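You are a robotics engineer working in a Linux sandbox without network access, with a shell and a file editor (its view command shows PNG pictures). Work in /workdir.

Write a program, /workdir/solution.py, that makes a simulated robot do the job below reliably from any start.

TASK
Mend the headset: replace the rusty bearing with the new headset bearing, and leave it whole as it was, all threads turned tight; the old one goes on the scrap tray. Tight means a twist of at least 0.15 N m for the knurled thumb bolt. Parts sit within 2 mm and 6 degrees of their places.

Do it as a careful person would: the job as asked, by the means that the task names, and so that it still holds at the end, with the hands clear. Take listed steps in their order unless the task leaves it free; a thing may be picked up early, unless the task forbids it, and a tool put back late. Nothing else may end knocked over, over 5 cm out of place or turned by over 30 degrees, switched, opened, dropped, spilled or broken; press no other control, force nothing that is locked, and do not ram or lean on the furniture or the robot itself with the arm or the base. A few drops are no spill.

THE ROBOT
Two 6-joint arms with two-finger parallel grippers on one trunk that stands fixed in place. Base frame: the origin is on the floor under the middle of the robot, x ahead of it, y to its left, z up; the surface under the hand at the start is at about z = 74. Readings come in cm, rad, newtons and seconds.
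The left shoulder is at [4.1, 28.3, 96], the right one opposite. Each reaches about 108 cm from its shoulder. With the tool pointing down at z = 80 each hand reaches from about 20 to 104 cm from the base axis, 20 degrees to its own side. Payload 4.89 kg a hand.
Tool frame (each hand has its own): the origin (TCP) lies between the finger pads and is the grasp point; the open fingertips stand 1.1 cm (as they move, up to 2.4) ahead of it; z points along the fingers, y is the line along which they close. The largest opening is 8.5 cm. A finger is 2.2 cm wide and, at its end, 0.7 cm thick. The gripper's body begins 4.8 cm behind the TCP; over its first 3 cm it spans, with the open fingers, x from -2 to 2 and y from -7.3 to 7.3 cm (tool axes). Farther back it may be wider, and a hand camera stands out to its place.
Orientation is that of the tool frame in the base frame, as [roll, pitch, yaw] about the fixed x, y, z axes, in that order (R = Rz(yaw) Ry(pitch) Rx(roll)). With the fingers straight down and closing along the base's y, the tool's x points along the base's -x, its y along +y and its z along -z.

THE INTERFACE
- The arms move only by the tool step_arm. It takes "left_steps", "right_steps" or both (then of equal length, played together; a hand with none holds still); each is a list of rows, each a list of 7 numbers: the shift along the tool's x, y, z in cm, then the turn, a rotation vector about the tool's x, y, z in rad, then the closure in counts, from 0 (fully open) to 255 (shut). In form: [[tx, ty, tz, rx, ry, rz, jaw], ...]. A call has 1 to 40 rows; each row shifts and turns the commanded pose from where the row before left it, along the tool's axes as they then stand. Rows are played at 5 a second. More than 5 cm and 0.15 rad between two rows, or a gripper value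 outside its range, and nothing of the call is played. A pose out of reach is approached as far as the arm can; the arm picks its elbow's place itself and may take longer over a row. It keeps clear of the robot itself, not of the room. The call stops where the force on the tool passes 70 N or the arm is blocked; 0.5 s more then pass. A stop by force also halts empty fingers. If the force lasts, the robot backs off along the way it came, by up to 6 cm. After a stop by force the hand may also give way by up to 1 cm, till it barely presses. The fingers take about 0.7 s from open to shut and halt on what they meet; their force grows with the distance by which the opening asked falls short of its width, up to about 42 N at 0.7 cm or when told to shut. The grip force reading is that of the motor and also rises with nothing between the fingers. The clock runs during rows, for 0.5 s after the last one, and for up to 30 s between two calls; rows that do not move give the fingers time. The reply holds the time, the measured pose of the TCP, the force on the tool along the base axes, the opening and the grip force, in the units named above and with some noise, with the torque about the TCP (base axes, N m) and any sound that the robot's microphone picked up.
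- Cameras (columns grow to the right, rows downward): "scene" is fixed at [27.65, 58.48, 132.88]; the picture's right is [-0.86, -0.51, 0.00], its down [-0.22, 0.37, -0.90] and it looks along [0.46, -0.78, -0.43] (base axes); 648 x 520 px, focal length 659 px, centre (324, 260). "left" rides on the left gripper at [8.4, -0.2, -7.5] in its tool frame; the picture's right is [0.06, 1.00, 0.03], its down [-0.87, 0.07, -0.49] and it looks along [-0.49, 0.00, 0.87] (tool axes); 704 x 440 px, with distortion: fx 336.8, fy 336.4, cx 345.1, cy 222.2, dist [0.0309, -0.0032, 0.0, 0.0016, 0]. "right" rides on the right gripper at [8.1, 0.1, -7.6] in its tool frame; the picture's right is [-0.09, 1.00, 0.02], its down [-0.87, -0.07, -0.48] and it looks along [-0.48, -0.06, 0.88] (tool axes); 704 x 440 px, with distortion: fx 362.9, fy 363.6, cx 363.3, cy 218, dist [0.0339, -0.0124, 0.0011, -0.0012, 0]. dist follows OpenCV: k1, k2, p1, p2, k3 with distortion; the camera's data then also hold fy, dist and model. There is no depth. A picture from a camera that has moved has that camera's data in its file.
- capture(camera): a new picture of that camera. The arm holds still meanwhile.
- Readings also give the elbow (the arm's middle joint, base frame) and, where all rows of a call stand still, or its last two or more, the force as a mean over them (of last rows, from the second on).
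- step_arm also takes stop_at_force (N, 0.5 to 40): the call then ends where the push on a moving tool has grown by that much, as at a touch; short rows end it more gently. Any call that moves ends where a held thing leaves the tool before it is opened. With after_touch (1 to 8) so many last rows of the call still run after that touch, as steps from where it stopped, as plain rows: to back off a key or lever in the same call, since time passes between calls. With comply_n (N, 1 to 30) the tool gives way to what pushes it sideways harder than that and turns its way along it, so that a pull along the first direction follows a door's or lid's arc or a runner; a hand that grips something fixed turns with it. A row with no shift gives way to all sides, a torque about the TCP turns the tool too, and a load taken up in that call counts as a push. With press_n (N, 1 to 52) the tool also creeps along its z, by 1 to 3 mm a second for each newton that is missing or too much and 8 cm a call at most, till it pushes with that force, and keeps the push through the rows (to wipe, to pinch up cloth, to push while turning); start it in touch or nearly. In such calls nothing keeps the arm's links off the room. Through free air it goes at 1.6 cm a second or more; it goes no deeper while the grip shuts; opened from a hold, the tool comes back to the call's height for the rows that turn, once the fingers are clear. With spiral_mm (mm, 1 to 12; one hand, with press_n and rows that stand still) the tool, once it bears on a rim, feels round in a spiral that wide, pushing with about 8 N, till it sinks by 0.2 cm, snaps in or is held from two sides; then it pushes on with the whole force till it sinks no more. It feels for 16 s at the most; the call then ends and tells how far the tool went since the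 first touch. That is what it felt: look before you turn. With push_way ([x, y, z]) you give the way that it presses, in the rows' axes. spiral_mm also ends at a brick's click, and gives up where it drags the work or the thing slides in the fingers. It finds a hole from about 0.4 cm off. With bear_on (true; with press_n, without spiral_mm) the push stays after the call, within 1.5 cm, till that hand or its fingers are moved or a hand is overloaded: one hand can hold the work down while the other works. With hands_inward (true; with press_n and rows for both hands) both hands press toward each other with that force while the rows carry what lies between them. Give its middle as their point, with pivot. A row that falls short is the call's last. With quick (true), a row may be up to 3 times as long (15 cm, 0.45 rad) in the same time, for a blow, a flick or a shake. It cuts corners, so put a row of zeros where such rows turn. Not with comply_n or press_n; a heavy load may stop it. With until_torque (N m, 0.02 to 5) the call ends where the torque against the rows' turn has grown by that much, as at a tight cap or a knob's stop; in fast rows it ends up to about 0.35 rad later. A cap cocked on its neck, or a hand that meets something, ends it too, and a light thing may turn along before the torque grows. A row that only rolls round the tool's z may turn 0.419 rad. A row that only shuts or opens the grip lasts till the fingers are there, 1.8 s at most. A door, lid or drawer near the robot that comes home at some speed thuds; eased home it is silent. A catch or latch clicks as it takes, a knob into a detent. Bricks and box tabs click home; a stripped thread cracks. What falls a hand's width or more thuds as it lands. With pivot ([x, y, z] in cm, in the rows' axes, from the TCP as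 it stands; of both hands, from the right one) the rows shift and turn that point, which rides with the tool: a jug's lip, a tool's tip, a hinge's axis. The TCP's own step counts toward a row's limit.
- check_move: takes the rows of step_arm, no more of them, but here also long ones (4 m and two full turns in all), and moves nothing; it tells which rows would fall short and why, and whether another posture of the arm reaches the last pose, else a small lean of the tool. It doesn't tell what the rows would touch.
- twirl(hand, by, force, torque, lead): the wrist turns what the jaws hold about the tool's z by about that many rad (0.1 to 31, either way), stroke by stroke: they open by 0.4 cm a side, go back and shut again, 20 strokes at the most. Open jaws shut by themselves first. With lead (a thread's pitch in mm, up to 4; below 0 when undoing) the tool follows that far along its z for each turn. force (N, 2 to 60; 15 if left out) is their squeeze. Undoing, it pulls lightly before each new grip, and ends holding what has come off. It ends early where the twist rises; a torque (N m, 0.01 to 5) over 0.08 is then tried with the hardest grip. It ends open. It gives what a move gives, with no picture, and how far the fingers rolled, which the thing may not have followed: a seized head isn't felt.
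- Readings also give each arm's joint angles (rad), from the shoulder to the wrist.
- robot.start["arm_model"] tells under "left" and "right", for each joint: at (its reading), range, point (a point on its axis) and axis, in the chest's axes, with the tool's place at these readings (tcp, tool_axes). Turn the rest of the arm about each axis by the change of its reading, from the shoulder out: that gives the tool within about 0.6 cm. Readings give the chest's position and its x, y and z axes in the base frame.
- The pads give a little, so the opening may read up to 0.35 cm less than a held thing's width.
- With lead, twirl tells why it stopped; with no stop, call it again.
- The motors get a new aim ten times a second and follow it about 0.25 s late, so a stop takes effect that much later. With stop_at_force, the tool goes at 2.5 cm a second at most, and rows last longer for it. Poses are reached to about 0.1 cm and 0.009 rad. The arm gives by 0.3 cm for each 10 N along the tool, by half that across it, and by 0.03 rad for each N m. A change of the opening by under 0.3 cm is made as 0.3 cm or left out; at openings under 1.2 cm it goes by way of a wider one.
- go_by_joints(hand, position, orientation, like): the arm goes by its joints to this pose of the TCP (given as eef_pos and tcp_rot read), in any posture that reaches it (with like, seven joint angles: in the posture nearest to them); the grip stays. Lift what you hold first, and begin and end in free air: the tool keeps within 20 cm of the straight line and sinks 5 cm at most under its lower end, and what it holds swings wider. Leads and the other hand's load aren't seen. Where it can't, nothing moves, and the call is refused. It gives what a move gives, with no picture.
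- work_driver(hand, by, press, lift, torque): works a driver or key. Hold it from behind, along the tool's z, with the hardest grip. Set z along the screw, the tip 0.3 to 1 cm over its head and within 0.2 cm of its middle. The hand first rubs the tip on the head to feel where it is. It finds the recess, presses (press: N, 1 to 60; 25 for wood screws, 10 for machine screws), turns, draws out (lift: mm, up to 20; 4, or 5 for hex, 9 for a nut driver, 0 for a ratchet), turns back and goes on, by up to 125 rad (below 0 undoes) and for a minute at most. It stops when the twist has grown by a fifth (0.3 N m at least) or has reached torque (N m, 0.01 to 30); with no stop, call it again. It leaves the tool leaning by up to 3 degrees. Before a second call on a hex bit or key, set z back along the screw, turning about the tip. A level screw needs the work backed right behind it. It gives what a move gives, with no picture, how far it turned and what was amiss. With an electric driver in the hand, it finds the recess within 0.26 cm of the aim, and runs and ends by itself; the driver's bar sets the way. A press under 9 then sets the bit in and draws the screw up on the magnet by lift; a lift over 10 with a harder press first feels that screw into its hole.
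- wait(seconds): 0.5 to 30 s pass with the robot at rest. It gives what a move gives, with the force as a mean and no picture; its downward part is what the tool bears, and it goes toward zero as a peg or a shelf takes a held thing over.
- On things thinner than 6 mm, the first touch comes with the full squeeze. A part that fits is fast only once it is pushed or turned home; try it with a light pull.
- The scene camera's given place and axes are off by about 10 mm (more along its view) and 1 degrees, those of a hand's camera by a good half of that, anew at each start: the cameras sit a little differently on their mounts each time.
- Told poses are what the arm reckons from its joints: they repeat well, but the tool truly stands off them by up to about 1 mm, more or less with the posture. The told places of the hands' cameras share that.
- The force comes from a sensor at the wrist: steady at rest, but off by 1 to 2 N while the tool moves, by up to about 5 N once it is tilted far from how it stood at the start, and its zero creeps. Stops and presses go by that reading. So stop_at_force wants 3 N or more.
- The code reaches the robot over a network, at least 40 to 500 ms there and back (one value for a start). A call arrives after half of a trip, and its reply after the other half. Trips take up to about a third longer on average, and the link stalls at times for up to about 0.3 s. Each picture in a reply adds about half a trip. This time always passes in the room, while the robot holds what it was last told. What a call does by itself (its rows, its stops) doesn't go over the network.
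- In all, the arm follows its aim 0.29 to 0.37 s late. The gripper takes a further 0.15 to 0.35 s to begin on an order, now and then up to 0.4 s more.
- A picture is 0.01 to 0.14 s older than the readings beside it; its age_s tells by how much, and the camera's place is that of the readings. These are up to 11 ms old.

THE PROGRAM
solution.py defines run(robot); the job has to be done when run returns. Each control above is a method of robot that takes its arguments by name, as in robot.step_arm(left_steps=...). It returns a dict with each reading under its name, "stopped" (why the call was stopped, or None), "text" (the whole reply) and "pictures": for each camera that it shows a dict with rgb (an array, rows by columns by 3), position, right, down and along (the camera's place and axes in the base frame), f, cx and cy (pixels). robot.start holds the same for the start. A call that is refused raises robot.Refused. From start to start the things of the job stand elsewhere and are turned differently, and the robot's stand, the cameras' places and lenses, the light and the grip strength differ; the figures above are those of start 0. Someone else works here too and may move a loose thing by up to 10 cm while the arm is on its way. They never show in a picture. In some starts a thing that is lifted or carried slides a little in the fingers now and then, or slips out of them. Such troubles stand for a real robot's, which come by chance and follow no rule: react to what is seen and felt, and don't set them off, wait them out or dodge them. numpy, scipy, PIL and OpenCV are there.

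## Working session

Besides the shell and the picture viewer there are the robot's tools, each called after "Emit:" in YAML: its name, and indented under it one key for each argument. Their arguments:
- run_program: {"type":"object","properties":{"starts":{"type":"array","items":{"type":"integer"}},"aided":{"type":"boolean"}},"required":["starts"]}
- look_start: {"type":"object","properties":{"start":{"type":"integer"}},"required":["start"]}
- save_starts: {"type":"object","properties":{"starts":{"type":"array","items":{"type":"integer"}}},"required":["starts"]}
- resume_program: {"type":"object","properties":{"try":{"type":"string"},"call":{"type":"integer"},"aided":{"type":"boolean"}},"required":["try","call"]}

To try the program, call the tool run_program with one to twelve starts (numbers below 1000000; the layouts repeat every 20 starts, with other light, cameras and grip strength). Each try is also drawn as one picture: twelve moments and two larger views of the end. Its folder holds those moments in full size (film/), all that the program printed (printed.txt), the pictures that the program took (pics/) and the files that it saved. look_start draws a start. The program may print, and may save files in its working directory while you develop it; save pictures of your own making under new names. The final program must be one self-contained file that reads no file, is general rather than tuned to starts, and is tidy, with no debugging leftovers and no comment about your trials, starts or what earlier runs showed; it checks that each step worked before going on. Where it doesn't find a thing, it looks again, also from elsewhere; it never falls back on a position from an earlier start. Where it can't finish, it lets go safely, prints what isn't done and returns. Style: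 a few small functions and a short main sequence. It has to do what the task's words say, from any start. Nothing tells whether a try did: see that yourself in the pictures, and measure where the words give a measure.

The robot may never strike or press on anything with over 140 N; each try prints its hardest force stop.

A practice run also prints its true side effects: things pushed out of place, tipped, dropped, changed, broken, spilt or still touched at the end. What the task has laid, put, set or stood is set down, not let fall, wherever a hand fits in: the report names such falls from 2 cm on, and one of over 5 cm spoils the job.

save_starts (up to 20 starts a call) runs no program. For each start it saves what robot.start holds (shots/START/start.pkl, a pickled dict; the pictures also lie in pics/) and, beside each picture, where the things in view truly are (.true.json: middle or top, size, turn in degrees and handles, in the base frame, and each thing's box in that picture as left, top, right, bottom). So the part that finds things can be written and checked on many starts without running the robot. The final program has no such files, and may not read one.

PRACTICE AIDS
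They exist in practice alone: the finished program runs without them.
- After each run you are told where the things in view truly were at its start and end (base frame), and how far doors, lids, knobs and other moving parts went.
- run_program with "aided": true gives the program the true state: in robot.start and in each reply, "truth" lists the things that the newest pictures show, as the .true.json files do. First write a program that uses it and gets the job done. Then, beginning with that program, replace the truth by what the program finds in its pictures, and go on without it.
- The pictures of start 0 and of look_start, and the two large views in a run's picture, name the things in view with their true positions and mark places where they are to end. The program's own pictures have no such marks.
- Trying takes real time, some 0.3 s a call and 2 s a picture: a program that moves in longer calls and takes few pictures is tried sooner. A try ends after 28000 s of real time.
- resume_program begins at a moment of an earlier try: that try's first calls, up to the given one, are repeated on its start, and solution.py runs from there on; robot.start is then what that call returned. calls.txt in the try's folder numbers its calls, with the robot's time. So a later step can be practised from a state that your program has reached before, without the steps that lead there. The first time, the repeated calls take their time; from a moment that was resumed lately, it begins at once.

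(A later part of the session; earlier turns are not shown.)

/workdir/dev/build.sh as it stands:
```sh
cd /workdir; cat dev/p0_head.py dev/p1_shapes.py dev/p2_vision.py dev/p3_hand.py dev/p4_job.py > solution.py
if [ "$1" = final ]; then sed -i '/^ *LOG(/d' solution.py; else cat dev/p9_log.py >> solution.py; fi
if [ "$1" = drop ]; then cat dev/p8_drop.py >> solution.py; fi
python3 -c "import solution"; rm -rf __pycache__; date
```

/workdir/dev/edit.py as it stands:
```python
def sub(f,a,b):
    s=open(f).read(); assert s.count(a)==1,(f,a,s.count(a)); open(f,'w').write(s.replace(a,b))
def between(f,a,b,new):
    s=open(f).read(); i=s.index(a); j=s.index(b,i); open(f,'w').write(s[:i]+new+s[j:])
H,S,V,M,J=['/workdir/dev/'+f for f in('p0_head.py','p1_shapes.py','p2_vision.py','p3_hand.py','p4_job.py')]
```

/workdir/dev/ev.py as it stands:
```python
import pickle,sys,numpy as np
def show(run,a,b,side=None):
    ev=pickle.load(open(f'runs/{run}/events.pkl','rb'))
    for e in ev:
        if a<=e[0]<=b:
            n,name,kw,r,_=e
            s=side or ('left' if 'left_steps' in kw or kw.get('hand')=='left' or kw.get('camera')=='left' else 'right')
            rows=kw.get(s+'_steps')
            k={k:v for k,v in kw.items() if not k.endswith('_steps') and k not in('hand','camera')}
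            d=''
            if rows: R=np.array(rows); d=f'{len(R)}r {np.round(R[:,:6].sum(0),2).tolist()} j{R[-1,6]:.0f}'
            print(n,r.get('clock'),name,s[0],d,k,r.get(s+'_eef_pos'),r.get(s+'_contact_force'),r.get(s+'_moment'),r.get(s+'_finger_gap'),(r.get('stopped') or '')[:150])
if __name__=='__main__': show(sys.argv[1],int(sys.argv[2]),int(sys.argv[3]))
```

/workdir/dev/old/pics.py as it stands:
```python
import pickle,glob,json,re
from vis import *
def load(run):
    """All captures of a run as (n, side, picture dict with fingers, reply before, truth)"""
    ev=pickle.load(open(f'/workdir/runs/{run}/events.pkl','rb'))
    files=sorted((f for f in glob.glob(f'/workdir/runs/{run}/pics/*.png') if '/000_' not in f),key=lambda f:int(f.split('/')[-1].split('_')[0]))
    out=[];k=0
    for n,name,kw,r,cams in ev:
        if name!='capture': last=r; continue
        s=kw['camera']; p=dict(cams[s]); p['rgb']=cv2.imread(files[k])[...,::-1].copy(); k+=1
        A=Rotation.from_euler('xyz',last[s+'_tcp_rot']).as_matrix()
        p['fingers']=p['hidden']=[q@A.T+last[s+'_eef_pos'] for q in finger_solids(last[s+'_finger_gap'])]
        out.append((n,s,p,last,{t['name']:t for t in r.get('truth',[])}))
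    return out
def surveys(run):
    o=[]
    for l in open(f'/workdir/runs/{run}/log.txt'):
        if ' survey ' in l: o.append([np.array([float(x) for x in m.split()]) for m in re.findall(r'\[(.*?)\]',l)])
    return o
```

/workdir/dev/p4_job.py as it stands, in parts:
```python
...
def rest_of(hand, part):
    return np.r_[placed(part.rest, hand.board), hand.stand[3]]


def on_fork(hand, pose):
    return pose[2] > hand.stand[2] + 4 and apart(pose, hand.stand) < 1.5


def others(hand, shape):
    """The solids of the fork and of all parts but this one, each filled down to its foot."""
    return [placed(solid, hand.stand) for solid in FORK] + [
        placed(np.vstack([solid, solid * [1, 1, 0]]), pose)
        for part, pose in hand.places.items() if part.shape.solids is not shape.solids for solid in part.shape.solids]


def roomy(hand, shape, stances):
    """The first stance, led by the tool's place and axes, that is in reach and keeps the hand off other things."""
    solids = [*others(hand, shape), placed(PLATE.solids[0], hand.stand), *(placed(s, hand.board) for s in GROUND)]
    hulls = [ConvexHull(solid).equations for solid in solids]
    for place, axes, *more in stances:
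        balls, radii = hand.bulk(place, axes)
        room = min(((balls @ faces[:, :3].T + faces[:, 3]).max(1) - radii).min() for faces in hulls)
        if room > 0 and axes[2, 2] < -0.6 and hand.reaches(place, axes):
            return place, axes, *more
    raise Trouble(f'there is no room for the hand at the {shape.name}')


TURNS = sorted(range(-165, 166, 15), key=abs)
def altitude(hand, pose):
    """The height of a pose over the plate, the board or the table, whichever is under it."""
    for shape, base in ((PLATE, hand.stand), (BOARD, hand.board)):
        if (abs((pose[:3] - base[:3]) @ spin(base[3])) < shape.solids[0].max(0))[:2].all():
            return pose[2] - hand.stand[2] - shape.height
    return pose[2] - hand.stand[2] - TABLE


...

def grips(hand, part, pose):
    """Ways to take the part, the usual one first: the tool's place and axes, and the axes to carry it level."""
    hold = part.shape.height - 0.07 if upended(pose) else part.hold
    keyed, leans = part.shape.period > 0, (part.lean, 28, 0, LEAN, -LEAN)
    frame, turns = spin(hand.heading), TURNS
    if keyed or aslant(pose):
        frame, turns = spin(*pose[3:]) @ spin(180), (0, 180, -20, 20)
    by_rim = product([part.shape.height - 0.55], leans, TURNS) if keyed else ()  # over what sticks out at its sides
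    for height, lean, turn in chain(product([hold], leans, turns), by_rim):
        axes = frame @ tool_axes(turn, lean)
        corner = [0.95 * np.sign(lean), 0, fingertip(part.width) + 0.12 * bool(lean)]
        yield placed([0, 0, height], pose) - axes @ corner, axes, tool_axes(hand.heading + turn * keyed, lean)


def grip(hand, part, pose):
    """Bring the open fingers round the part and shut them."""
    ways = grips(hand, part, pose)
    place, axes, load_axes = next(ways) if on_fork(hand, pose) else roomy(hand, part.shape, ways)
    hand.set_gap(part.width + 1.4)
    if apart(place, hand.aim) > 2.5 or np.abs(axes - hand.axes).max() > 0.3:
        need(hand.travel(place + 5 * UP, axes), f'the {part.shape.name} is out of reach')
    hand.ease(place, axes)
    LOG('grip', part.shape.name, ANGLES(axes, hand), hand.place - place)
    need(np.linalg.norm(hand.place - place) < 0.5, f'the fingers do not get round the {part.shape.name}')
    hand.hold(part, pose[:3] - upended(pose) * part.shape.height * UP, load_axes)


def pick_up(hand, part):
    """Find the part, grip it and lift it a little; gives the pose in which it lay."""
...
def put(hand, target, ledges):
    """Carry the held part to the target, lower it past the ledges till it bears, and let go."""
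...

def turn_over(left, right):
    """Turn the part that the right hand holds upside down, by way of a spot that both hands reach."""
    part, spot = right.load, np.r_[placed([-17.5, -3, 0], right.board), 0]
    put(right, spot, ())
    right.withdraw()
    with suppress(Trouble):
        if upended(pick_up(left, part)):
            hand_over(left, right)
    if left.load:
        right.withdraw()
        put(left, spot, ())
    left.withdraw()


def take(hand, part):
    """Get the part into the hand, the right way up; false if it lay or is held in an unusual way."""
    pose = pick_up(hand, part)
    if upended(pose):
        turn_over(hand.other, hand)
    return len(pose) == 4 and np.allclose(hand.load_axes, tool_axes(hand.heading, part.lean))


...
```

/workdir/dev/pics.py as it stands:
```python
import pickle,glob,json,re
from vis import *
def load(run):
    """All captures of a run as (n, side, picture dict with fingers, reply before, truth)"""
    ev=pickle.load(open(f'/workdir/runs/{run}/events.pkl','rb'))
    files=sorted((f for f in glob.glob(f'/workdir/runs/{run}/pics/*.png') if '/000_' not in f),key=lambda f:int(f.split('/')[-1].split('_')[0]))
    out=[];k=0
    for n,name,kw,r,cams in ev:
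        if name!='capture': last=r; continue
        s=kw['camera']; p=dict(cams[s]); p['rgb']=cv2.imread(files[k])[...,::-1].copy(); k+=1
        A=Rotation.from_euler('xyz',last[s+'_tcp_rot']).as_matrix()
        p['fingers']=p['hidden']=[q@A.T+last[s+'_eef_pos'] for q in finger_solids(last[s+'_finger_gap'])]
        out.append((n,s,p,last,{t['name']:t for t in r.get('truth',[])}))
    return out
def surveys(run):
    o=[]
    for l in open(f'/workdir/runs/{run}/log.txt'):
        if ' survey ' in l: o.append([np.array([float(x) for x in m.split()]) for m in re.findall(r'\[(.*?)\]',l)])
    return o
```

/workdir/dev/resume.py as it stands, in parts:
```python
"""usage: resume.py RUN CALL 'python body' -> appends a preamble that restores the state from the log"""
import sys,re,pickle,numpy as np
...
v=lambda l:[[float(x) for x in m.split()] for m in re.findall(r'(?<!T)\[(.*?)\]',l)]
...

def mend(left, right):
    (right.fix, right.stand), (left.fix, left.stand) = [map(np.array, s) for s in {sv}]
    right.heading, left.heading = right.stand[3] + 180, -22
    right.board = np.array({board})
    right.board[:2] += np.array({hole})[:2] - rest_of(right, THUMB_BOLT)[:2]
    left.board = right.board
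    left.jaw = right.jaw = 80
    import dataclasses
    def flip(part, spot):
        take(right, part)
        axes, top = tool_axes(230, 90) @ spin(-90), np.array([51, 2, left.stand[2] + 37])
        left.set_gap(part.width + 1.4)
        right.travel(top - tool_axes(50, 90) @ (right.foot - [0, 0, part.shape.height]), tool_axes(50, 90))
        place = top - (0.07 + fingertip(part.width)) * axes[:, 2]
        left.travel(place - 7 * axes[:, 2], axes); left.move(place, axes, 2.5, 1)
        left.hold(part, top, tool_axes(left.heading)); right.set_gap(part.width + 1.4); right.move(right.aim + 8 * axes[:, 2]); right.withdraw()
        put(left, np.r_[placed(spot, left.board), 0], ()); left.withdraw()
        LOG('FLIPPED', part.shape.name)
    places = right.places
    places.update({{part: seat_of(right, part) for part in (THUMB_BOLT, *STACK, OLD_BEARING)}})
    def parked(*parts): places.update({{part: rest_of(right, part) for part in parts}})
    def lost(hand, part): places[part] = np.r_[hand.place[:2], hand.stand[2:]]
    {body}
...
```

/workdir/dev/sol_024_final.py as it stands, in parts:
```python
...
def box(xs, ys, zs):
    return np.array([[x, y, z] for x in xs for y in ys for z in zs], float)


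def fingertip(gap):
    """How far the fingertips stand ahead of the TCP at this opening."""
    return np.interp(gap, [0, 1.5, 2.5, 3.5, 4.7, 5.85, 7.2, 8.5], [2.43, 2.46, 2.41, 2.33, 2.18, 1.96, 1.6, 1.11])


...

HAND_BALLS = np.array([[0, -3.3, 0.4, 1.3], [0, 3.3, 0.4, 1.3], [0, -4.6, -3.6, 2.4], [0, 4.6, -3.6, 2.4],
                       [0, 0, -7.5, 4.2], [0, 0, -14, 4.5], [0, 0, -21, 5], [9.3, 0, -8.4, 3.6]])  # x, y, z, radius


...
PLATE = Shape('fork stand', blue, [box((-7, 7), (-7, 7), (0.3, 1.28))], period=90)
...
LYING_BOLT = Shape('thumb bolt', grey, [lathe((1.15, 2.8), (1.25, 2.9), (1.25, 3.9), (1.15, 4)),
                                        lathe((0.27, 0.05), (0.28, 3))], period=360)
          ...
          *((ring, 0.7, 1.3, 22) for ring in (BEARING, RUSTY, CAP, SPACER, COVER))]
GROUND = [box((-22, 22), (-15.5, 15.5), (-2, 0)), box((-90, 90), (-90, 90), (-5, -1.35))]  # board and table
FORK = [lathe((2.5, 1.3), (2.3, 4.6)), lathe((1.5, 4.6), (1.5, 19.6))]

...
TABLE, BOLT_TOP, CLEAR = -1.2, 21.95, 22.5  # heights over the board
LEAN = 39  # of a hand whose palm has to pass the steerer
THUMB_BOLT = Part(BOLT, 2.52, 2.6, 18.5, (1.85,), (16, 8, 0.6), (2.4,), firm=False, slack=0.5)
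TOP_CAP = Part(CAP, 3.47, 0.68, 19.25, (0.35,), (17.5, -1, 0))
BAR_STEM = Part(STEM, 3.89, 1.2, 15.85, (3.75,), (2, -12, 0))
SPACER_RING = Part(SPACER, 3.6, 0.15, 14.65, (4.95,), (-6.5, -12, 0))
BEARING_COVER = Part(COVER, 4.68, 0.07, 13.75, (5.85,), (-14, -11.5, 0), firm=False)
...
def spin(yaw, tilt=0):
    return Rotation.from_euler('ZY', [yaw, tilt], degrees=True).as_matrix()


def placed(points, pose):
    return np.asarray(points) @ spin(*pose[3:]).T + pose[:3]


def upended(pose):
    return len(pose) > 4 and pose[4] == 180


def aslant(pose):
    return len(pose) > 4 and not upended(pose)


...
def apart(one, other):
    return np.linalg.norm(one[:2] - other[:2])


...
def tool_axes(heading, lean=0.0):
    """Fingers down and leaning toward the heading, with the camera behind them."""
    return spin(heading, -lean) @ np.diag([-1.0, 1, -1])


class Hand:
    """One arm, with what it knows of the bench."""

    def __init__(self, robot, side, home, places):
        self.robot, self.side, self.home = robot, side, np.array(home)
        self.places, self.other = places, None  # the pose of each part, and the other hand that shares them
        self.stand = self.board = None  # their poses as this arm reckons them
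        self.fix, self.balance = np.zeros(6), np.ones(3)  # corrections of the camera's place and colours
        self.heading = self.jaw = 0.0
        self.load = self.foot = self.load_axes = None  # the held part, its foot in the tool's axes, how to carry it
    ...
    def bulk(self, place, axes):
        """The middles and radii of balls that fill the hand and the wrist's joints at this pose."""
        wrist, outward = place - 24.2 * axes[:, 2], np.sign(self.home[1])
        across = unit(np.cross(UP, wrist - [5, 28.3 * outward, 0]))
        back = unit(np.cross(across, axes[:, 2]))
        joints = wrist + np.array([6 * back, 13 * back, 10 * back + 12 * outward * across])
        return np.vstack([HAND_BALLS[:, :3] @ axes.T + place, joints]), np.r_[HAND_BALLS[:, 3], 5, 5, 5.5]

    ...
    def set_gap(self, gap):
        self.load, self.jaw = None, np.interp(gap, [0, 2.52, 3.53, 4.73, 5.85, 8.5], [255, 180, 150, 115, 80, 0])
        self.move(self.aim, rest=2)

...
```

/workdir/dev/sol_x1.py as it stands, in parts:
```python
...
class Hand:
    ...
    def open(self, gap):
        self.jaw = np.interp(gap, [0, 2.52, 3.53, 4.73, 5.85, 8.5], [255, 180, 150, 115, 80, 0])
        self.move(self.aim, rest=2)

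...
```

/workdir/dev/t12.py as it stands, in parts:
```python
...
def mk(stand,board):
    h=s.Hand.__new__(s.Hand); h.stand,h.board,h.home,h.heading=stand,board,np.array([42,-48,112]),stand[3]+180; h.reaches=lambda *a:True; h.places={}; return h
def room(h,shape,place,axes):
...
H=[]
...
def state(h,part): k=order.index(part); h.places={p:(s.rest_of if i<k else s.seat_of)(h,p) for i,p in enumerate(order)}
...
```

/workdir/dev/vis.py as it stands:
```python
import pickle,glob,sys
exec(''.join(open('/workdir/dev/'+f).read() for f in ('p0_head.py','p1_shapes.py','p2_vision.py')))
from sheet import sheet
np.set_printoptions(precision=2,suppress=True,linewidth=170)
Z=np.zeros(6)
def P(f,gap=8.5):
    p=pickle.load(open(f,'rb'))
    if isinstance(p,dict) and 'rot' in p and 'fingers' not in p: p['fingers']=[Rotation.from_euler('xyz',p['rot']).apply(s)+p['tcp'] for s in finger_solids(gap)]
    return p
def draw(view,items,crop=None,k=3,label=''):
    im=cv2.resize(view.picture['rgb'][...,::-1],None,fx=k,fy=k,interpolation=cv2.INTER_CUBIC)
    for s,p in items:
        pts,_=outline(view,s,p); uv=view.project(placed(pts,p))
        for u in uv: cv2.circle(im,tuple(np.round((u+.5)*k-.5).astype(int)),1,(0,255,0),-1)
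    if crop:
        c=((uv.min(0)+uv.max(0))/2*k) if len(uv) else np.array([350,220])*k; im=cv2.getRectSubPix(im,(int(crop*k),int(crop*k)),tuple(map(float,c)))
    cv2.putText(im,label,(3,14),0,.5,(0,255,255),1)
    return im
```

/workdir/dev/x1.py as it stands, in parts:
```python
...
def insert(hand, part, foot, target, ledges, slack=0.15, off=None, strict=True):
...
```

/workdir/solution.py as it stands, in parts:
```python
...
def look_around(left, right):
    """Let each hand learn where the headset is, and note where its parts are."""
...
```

```bash
cd /workdir; cp solution.py dev/sol_025.py; grep -E "TROUBLE" runs/025*/log.txt | cut -c10-100 | grep -v 213; grep " stem" runs/025_start200/log.txt | tail -n +4 | cut -c1-110 | head -16; echo; awk '$1>50' runs/025_start213/log.txt | sed -E 's/ +/ /g' | cut -c1-250 | head -16; python3 dev/ev.py 025_start213 54 82 | grep -v -E "check_move|capture" | cut -c1-190
```

```text
start200/log.txt:143 TROUBLE the head tube slipped out of the hand 
start200/log.txt:303 TROUBLE the bearing cover is cocked 
400 see 2.50 stem [  33.86  -24.03   74.31 -103.97    0.82] [  33.86  -24.03   74.31 -103.97    0.82] 
405 grip stem [ 1. -0.] [-0.02  0.05 -0.02]
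406 hold stem [ 0.02 -0.02  3.56] 3.88
414 ledge stem [-0.04 -0.02 -1.  ] 
416 down stem 0 [ 0.04 -0.    0.01] 
471 twist stem [ 0.12  0.02  0.   -2.02  0.53] [-0.13  0.09  0.   -0.93  0.56]
498 twist stem [ 0.09  0.01  0.   -1.5   0.53] [-0.06  0.06  0.   -1.59  0.56]

52 twirl None -12.57 5 
53 hold thumb bolt [-0.03 0.1 5.29] 2.52
58 TROUBLE the thumb bolt slipped out of the hand 
60 follow [-0.02 -0.03 0. 0.01] 0.91
64 see 2.50 thumb bolt [ 65.92 -15.86 74.38 -106.04 0.33] [ 64.86 -20.47 74.38 -106.04 0.44] [ 65.13 -16.33 74.66 -96.41 71. 0.67] [ 65.59 -16.03 75.63 -103.99 90. 0.3 ] [ 64.9 -19.44 78.38 -106.04 180. 0.44] 
72 grip thumb bolt [10. 32.] [-0.01 0.1 1.69]
72 NEED the fingers do not get round the thumb bolt
72 TROUBLE the fingers do not get round the thumb bolt 
75 follow [-0.03 -0.01 0. 0.05] 0.92
79 see 2.50 thumb bolt [ 63.44 -15.68 74.38 -106.04 0.15] [ 64.21 -20.9 74.38 -106.04 0.42] [ 65.27 -16.33 74.66 -100.69 71. 0.76] [ 65.25 -16. 75.63 -99.19 90. 0.48] [ 64.71 -19.09 78.38 -106.04 180. 0.23] 
85 grip thumb bolt [-175. -43.] [0.03 0.04 1.99]
85 NEED the fingers do not get round the thumb bolt
85 TROUBLE the fingers do not get round the thumb bolt 
88 follow [-0.03 -0.03 0. -0.01] 0.92
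92 see 2.50 thumb bolt [ 63.39 -13.54 74.38 -106.04 0.07] [ 64.22 -20.9 74.38 -106.04 0.46] [ 65.26 -16.33 74.66 -100.59 71. 0.75] [ 64.97 -16.19 75.63 -94.23 90. 0.44] [ 64.74 -19.03 78.38 -106.04 180. 0.21] 
98 grip thumb bolt [-175. -43.] [0. 0.09 1.92]
54 316.0 step_arm r 13r [0.03, -0.04, -2.5, 0.0, 0.0, 0.0] j255 {'stop_at_force': 18} [62.25, -6.42, 100.64] [-0.4, -0.3, -0.6] [0.03, -0.06, 0.0] 2.52 
56 317.6 step_arm r 1r [0.02, -0.02, -1.49, 0.0, 0.0, 0.0] j255 {} [62.23, -6.44, 102.15] [-0.1, 0.2, -0.9] [-0.04, -0.03, -0.01] 2.52 
57 320.2 step_arm r 14r [14.9, 4.74, -0.05, -0.02, 0.0, 1.76] j255 {} [66.22, -17.14, 102.17] [-0.7, 0.4, -0.1] [-0.1, -0.1, 0.0] 0.0 stopped in row 9 (right hand): the held thing left the t
58 322.4 step_arm r 3r [0.0, 0.0, 0.0, 0.0, 0.0, 0.0] j139 {} [66.22, -17.13, 102.17] [-0.7, 0.5, 0.3] [-0.1, -0.09, -0.01] 3.89 
59 324.6 step_arm r 6r [-10.85, 2.78, 0.77, -0.01, -0.0, 0.64] j139 {} [62.29, -6.44, 101.36] [0.3, -0.5, -0.2] [0.07, 0.03, -0.01] 3.89 
62 327.6 step_arm r 5r [9.75, -5.8, 1.5, 0.0, -0.0, -0.26] j139 {} [66.21, -17.12, 99.93] [-0.6, 0.4, 0.2] [-0.05, -0.09, 0.01] 3.89 
63 334.7 step_arm r 6r [0.04, -0.01, 14.92, -0.0, 0.0, -0.0] j139 {'stop_at_force': 8} [66.25, -17.07, 84.98] [0.0, 0.1, 0.3] [0.0, 0.0, 0.02] 3.89 
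68 341.5 step_arm r 3r [0.0, 0.0, 0.0, 0.0, 0.0, 0.0] j139 {} [66.25, -17.07, 84.99] [0.0, -0.2, 0.0] [0.04, 0.01, 0.02] 3.89 
69 344.5 step_arm r 10r [0.04, -0.01, -14.89, 0.0, 0.0, 0.0] j139 {} [66.2, -17.08, 99.82] [-0.3, 0.2, -0.5] [-0.01, -0.06, -0.01] 3.89 
70 346.7 step_arm r 6r [3.75, 1.4, -0.89, 0.03, -0.56, 0.09] j139 {} [64.61, -20.9, 99.98] [-0.8, -0.1, -1.1] [0.11, -0.07, -0.01] 3.89 
71 348.9 step_arm r 6r [9.45, 0.02, 15.06, -0.0, 0.0, 0.0] j139 {} [64.59, -20.89, 82.1] [-0.4, -0.2, -0.5] [0.06, -0.03, 0.02] 3.89 
72 351.8 step_arm r 10r [2.43, -0.02, 3.88, 0.0, -0.0, -0.0] j139 {'stop_at_force': 6} [64.61, -20.81, 78.84] [-1.2, 0.2, -0.4] [0.09, -0.13, -0.03] 3.89 stopped in row 10 (right hand): the 
73 355.6 step_arm r 14r [-11.14, 0.01, -17.85, 0.0, 0.0, 0.0] j139 {} [64.53, -20.92, 100.0] [-0.4, -0.8, -0.7] [0.14, -0.02, 0.02] 3.89 
74 357.8 step_arm r 6r [-13.3, 4.83, 3.2, 0.05, 0.56, 0.16] j139 {} [62.25, -6.47, 101.49] [0.2, -0.2, -0.1] [0.04, -0.01, 0.02] 3.89 
77 360.6 step_arm r 5r [9.47, -5.5, 0.32, -0.0, -0.35, -0.0] j139 {} [64.94, -17.02, 99.92] [-1.0, 0.2, -0.9] [0.04, -0.15, -0.03] 3.89 
78 367.8 step_arm r 6r [5.16, -0.01, 14.14, 0.0, 0.0, -0.0] j139 {'stop_at_force': 8} [65.0, -16.97, 84.89] [-0.9, -0.4, -0.2] [0.08, -0.11, 0.0] 3.89 
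81 373.9 step_arm r 3r [0.0, 0.0, 0.0, 0.0, 0.0, 0.0] j139 {} [65.0, -16.98, 84.9] [-0.9, -0.2, 0.1] [0.05, -0.09, 0.01] 3.89 
82 377.0 step_arm r 10r [-5.15, 0.04, -14.08, 0.0, 0.0, 0.0] j139 {} [64.96, -17.03, 99.85] [-0.8, -0.4, -0.6] [0.07, -0.12, -0.02] 3.89 
```

```bash
cd /workdir/dev; python3 - <<'E'
import sys; sys.path.insert(0,'/workdir'); sys.dont_write_bytecode=True
from pics import *
C={c[0]:c for c in load('025_start213')}
cv2.imwrite('/workdir/tmp/a.png',np.hstack([C[n][2]['rgb'][:330,130:580,::-1] for n in(64,79)]))
E
grep holder ../runs/025_start213/log.txt
```

```text
20 see 2.50 bolt holder [  68.51  -23.1    77.38 -106.04    1.  ] 
```

View /workdir/tmp/a.png

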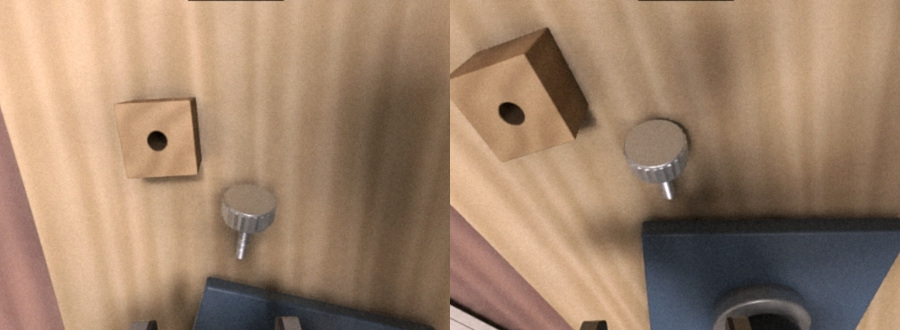

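```bash
cd /workdir/dev; cat > e15.py <<'E'
from edit import *
sub(S,'''GROUND = [box((-22, 22), (-15.5, 15.5), (-2, 0)), box((-90, 90), (-90, 90), (-5, -1.35))]  # board and table
''','''GROUND = [box((-90, 90), (-90, 90), (-5, -1.35)), box((-22, 22), (-15.5, 15.5), (-2, 0)),
          box((14.5, 17.5), (6.5, 9.5), (0, 3))]  # table, board and bolt holder
''')
sub(S,'''LEAN = 39  # of a hand whose palm has to pass the steerer
''','''LEAN = 39  # of a hand whose palm has to pass the steerer
# For each lean of the hand against a part: the point of the pads, from the middle of their tips, that goes to its hold.
PAD_POINTS = {28: (0.95, 0.12), 0: (0, 0), LEAN: (0.95, 0.12), -LEAN: (-0.95, 0.12), 71: (0.7, -0.7), -71: (-0.7, -0.7)}
FREE_SPOT = (-17.5, -3, 0)  # in the board's axes; both hands reach it
''')
s=open(J).read(); a=s.index('def grips(hand'); b=s.index('def grip(hand')
s=s[:a]+'''def grips(hand, part, pose):
    """Ways to take the part, the usual one first: the tool's place and axes, and the axes to carry it level."""
    hold = part.shape.height - 0.07 if upended(pose) else part.hold
    keyed, frame, turns = part.shape.period > 0, spin(hand.heading), TURNS
    if keyed or aslant(pose):
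        frame, turns = spin(*pose[3:]) @ spin(180), (0, 180, -20, 20)
    by_rim = product([part.shape.height - 0.55], PAD_POINTS, TURNS) if keyed else ()  # over what sticks out of it
    for height, lean, turn in chain(product([hold], (part.lean, *PAD_POINTS), turns), by_rim):
        axes, (x, z) = frame @ tool_axes(turn, lean), PAD_POINTS[lean]
        place = placed([0, 0, height], pose) - axes @ [x, 0, fingertip(part.width) + z]
        yield place, axes, tool_axes(hand.heading + turn * keyed, lean)


'''+s[b:]
open(J,'w').write(s)
sub(J,'''    ways = grips(hand, part, pose)
    place, axes, load_axes = next(ways) if on_fork(hand, pose) else roomy(hand, part.shape, ways)
    hand.set_gap(part.width + 1.4)
''','''    hand.set_gap(part.width + 1.4)
    ways = grips(hand, part, pose)
    place, axes, load_axes = next(ways) if on_fork(hand, pose) else roomy(hand, part.shape, ways)
''')
sub(J,'''    """Turn the part that the right hand holds upside down, by way of a spot that both hands reach."""
    part, spot = right.load, np.r_[placed([-17.5, -3, 0], right.board), 0]
''','''    """Turn the part that the right hand holds upside down, by way of this spot."""
    part = right.load
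''')
sub(J,'def turn_over(left, right):','def turn_over(left, right, spot):')
sub(J,'''    pose = pick_up(hand, part)
    if upended(pose):
        turn_over(hand.other, hand)
''','''    pose, spot = pick_up(hand, part), np.r_[placed(FREE_SPOT, hand.board), 0]
    if upended(pose):
        turn_over(hand.other, hand, spot)
    elif too_flat(hand.load_axes):  # it cannot be stood up in this grip: lay it where there is room for a better one
        hand.load_axes = tool_axes(hand.heading)
        put(hand, spot, ())
''')
sub(J,'axes[2, 2] < -0.6 and','not too_flat(axes) and')
sub(M,'''class Hand:
''','''def too_flat(axes):
    return axes[2, 2] > -0.6


class Hand:
''')
sub(S,'''HAND_BALLS = np.array([[0, -3.3, 0.4, 1.3], [0, 3.3, 0.4, 1.3], [0, -4.6, -3.6, 2.4], [0, 4.6, -3.6, 2.4],
                       [0, 0, -7.5, 4.2], [0, 0, -14, 4.5], [0, 0, -21, 5], [9.3, 0, -8.4, 3.6]])  # x, y, z, radius
''','''def hand_balls(gap):
    """Balls that fill the hand and its camera, as x, y, z in the tool's axes and radius."""
    y = gap / 2 + 0.5
    return np.array([[0, -y, 0.4, 1.3], [0, y, 0.4, 1.3], [0, -4.6, -3.6, 2.4], [0, 4.6, -3.6, 2.4],
                     [0, 0, -7.5, 4.2], [0, 0, -14, 4.5], [0, 0, -21, 5], [9.3, 0, -8.4, 3.6]])
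''')
sub(M,'''        return np.vstack([HAND_BALLS[:, :3] @ axes.T + place, joints]), np.r_[HAND_BALLS[:, 3], 5, 5, 5.5]''',
'''        balls = hand_balls(self.gap)
        return np.vstack([balls[:, :3] @ axes.T + place, joints]), np.r_[balls[:, 3], 5, 5, 5.5]''')
E
python3 e15.py; bash build.sh; sed -i 's/h.places={}; return h/h.places={}; h.gap=5.3; return h/' t12.py; cat > t13.py <<'E'
from t12 import *
rng=np.random.default_rng(0); part=s.THUMB_BOLT
def kind(h,pose):
    h.gap=3.9; state(h,part)
    try: p,ax,la=s.roomy(h,part.shape,s.grips(h,part,pose)); return int(s.too_flat(la))
    except s.Trouble: return 2
c=[0,0,0]
while sum(c)<200:
    h=H[rng.integers(len(H))]; rest=s.rest_of(h,part); q=h.stand[:2]+(rest[:2]-h.stand[:2])*rng.uniform(.2,1.1)+rng.normal(size=2)*3.5
    pose=np.r_[q,h.stand[2],rng.uniform(-180,180),71]; pose[2]+=0.28-s.altitude(h,pose)
    P=s.placed(np.vstack(s.LYING_BOLT.solids),pose)+[0,0,.15]
    obs=[s.placed(x,h.stand) for x in(*s.FORK,s.box((-7,7),(-7,7),(0,1.28)))]+[s.placed(s.GROUND[2],h.board)]
    if any(((P@f[:,:3].T+f[:,3]).max(1)<0).any() for f in(ConvexHull(o).equations for o in obs)) or abs(s.altitude(h,s.placed([0,0,3.4],pose))-1.39)>.3: continue
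    c[kind(h,pose)]+=1
print('lean/vertical/none',c)
h=mk(np.array([62.3,-6.4,74.38,-106]),np.array([60,-7.2,74.38,-88.])); h.board[:2]+=[68.51,-23.1]-s.rest_of(h,part)[:2]
print([kind(h,np.array(p)) for p in([65.13,-16.33,74.66,-96.41,71],[65.27,-16.33,74.66,-100.69,71])])
E
python3 t13.py
```

```text
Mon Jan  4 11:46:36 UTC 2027
lean/vertical/none [135, 14, 51]
[1, 1]
```

```bash
cd /workdir/dev; cat > t14.py <<'E'
from t12 import *
import itertools
rng=np.random.default_rng(0); part=s.THUMB_BOLT; R=[];D=[]
L=(28,0,39,-39,71,-71,100,-100); T=(0,180,-20,20,-160,160,-35,35,-145,145)
while len(R)<200:
    h=H[rng.integers(len(H))]; h.gap=3.9; state(h,part); rest=s.rest_of(h,part); q=h.stand[:2]+(rest[:2]-h.stand[:2])*rng.uniform(.2,1.1)+rng.normal(size=2)*3.5
    pose=np.r_[q,h.stand[2],rng.uniform(-180,180),71]; pose[2]+=0.28-s.altitude(h,pose)
    P=s.placed(np.vstack(s.LYING_BOLT.solids),pose)+[0,0,.15]
    obs=[s.placed(x,h.stand) for x in(*s.FORK,s.box((-7,7),(-7,7),(0,1.28)))]+[s.placed(s.GROUND[2],h.board)]
    if any(((P@f[:,:3].T+f[:,3]).max(1)<0).any() for f in(ConvexHull(o).equations for o in obs)) or abs(s.altitude(h,s.placed([0,0,3.4],pose))-1.39)>.3: continue
    F=[ConvexHull(x).equations for x in[*s.others(h,part.shape),s.placed(s.PLATE.solids[0],h.stand),*(s.placed(x,h.board) for x in s.GROUND)]]
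    ok={}
    for l,t in itertools.product(L,T):
        ax=s.spin(*pose[3:])@s.spin(180)@s.tool_axes(t,l); x,z=s.PAD_POINTS.get(l,(.7*np.sign(l),-.5)); b,r=h.bulk(s.placed([0,0,2.6],pose)-ax@[x,0,2.41+z],ax)
        ok[l,t]=not s.too_flat(ax) and min(((b@f[:,:3].T+f[:,3]).max(1)-r).min() for f in F)>0
    R.append(ok); D.append(s.apart(s.placed([0,0,3.4],pose),h.stand))
D=np.array(D)
for nl,nt in((4,4),(6,4),(8,4),(6,6),(8,6),(8,10)):
    no=np.array([not any(o[k] for k in itertools.product(L[:nl],T[:nt])) for o in R]); print(nl,nt,no.sum(),np.histogram(D[no],[0,4,6,8,10,12,30])[0])
print(np.histogram(D,[0,4,6,8,10,12,30])[0])
E
python3 t14.py
```

```text
4 4 65 [ 3 18  2 11 14 17]
6 4 51 [ 3 18  2  7  9 12]
8 4 29 [ 2  9  2  1  5 10]
6 6 47 [ 3 18  1  7  6 12]
8 6 26 [ 1  9  1  1  4 10]
8 10 25 [ 1  9  0  1  4 10]
[  3  21  12  21  41 102]
```

```bash
cd /workdir/dev; cat > e16.py <<'E'
from edit import *
s=open(S).read(); a=s.index('# For each lean of the hand'); b=s.index('FREE_SPOT =')
open(S,'w').write(s[:a]+'LEANS = (28, 0, LEAN, -LEAN, 71, -71, 100, -100)  # against a part that is hard to get at\n'+s[b:])
s=open(J).read(); a=s.index('    by_rim = product('); b=s.index('def grip(hand')
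open(J,'w').write(s[:a]+'''    by_rim = product([part.shape.height - 0.55], LEANS, TURNS) if keyed else ()  # over what sticks out of it
    for height, lean, turn in chain(product([hold], (part.lean, *LEANS), turns), by_rim):
        axes = frame @ tool_axes(turn, lean)
        x, z = (0.95, 0.12 * bool(lean)) if abs(lean) <= LEAN else (0.7, -0.7)  # leaning pads grip with a corner
        place = placed([0, 0, height], pose) - axes @ [x * np.sign(lean), 0, fingertip(part.width) + z]
        yield place, axes, tool_axes(hand.heading + turn * keyed, lean)


'''+s[b:])
r=open('resume.py').read()
r=r.replace("def mend(left, right):","undo_bolt = strip_fork = change_bearing = build_up = tighten_bolt = check_alignment = lambda hand: None\ndef look_around(left, right):")
r=r.replace("    left.jaw = right.jaw = 80\n","    left.jaw = right.jaw = 80\n    right.balance, left.balance = map(np.array, {[v(l)[0] for l in L if ' balance ' in l][-2:]})\n")
open('resume.py','w').write(r)
E
python3 e16.py; bash build.sh; python3 resume.py 025_start213 58 'lost(right, THUMB_BOLT); park(right, THUMB_BOLT)'; tail -3 ../solution.py; grep -n capture ../runs/024_start200/calls.txt | awk -F: '$1>290 && $1<345{print $2}' | tr '\n' ';'
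```

```text
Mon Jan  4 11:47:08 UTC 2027
    def parked(*parts): places.update({part: rest_of(right, part) for part in parts})
    def lost(hand, part): places[part] = np.r_[hand.place[:2], hand.stand[2:]]
    lost(right, THUMB_BOLT); park(right, THUMB_BOLT)
298 797.5 s capture;300 802.7 s capture;304 813.3 s capture;314 838.3 s capture;318 847.2 s capture;333 880.1 s capture;342 893.6 s capture;344 895.2 s capture;
```

Emit:
resume_program:
  try: "025_start213"
  call: 58

```text
start 213: the program ran to its end; ended at 485 s after 77 calls; force stops 0; side effects: none; picture: runs/026_start213/film.png
truly, at the start (base frame, cm): headset bearing middle [79.7, 6.4, 75.6], turned 94.0 degrees; head tube middle [62.8, -4.9, 83.7], turned -106.0 degrees; bearing cover middle [62.3, -6.4, 88.6], turned -106.0 degrees; headset spacer middle [62.3, -6.4, 89.7], turned -106.0 degrees; handlebar stem middle [61.7, -8.5, 92.3], turned -106.0 degrees; top cap middle [62.3, -6.5, 94.2], turned -106.0 degrees; knurled thumb bolt middle [62.3, -6.4, 94.4], turned -106.0 degrees; scrap tray middle [91.6, 11.9, 74.5], turned 135.0 degrees; fork stand middle [62.3, -6.4, 84.2], turned -106.0 degrees; headset board middle [60.0, -7.2, 75.3], turned -88.0 degrees
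truly, at the end (base frame, cm): headset bearing middle [79.7, 6.4, 75.6], turned 94.0 degrees; head tube middle [62.8, -4.9, 83.7], turned -106.0 degrees; bearing cover middle [62.3, -6.5, 88.6], turned -106.0 degrees; headset spacer middle [62.3, -6.5, 89.7], turned -106.0 degrees; handlebar stem middle [61.7, -8.5, 92.3], turned -106.0 degrees; top cap middle [62.3, -6.5, 94.2], turned -106.0 degrees; knurled thumb bolt middle [68.5, -23.0, 76.9], turned 132.0 degrees; scrap tray middle [91.6, 11.9, 74.5], turned 135.0 degrees
The headset is mended.
```

```bash
cd /workdir/dev; sed -E 's/ +/ /g' ../runs/026_start213/log.txt | grep -v -E " see |NEED" | cut -c1-90; bash build.sh; python3 resume.py 025_start200 314 'parked(THUMB_BOLT, TOP_CAP, BAR_STEM); places[BAR_STEM][:2] = 40, -21; mount(right, BAR_STEM); align(right, BAR_STEM)'; sed -n '304,314p' ../runs/024_start200/calls.txt | tr '\n' ';'
```

```text
12 grip thumb bolt [11. -0.] [-0.01 -0.04 -0. ]
13 hold thumb bolt [-3.15 0.03 2.56] 2.49
20 down thumb bolt 0 [ 0.09 -0.02 0.27] 
22 TROUBLE the thumb bolt is not held straight 
25 follow [-0.02 -0. 0. 0.03] 0.91
39 grip thumb bolt [-7. 32.] [ 0.05 0.04 -0.01]
40 hold thumb bolt [-2.54 0.01 4.51] 2.52
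41 TROUBLE the thumb bolt is not held straight 
49 ledge thumb bolt [-0.02 -0.02 -1.01] 
51 down thumb bolt 0 [-0.02 -0.03 0.14] 
56 follow [-0.02 -0.03 0. 0.02] 0.93
65 grip thumb bolt [ 0. -0.] [ 0.04 -0.01 -0.06]
66 hold thumb bolt [-0.02 0.01 4.95] 2.52
70 down thumb bolt 0 [-0.06 -0.14 0.02] 
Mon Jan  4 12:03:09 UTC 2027
304 813.3 s capture;305 822.2 s check_move;306 823.8 s step_arm;307 827.5 s step_arm;308 828.4 s step_arm;309 829.4 s step_arm;310 831.1 s step_arm;311 832.9 s step_arm;312 836.4 s step_arm;313 838.1 s step_arm;314 838.3 s capture;
```

Emit:
resume_program:
  try: "024_start200"
  call: 332

```text
start 200: the program ran to its end; ended at 1851 s after 212 calls; force stops 0; side effects: none; picture: runs/027_start200/film.png
truly, at the start (base frame, cm): headset bearing middle [66.9, -11.6, 75.6], turned 86.0 degrees; head tube middle [47.3, -19.3, 83.7], turned -105.0 degrees; bearing cover middle [46.9, -20.9, 88.6], turned -105.0 degrees; headset spacer middle [46.9, -20.9, 89.6], turned -105.0 degrees; handlebar stem middle [46.3, -23.0, 92.2], turned -105.0 degrees; top cap middle [46.9, -20.9, 94.2], turned -105.0 degrees; knurled thumb bolt middle [46.9, -20.9, 94.3], turned -105.0 degrees; scrap tray middle [79.0, -5.5, 74.5], turned -115.0 degrees
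truly, at the end (base frame, cm): headset bearing middle [46.9, -20.9, 79.4], turned 91.0 degrees; head tube middle [47.3, -19.3, 83.7], turned -105.0 degrees; bearing cover middle [46.9, -20.8, 88.6], turned -105.0 degrees; headset spacer middle [46.9, -20.9, 89.7], turned -104.0 degrees; handlebar stem middle [45.3, -30.5, 76.4], turned -13.0 degrees; top cap middle [45.1, -39.5, 75.0], turned -104.0 degrees; knurled thumb bolt middle [54.1, -37.9, 76.9], turned -104.0 degrees; rusty bearing middle [79.8, -5.9, 74.0], turned -104.0 degrees; scrap tray middle [79.0, -5.5, 74.5], turned -115.0 degrees; fork stand middle [46.9, -20.9, 84.2], turned -105.0 degrees
The headset is not mended: the stem was not found. Not done: look around, <lambda>, <lambda>, <lambda>, <lambda>, <lambda>, <lambda>.
```

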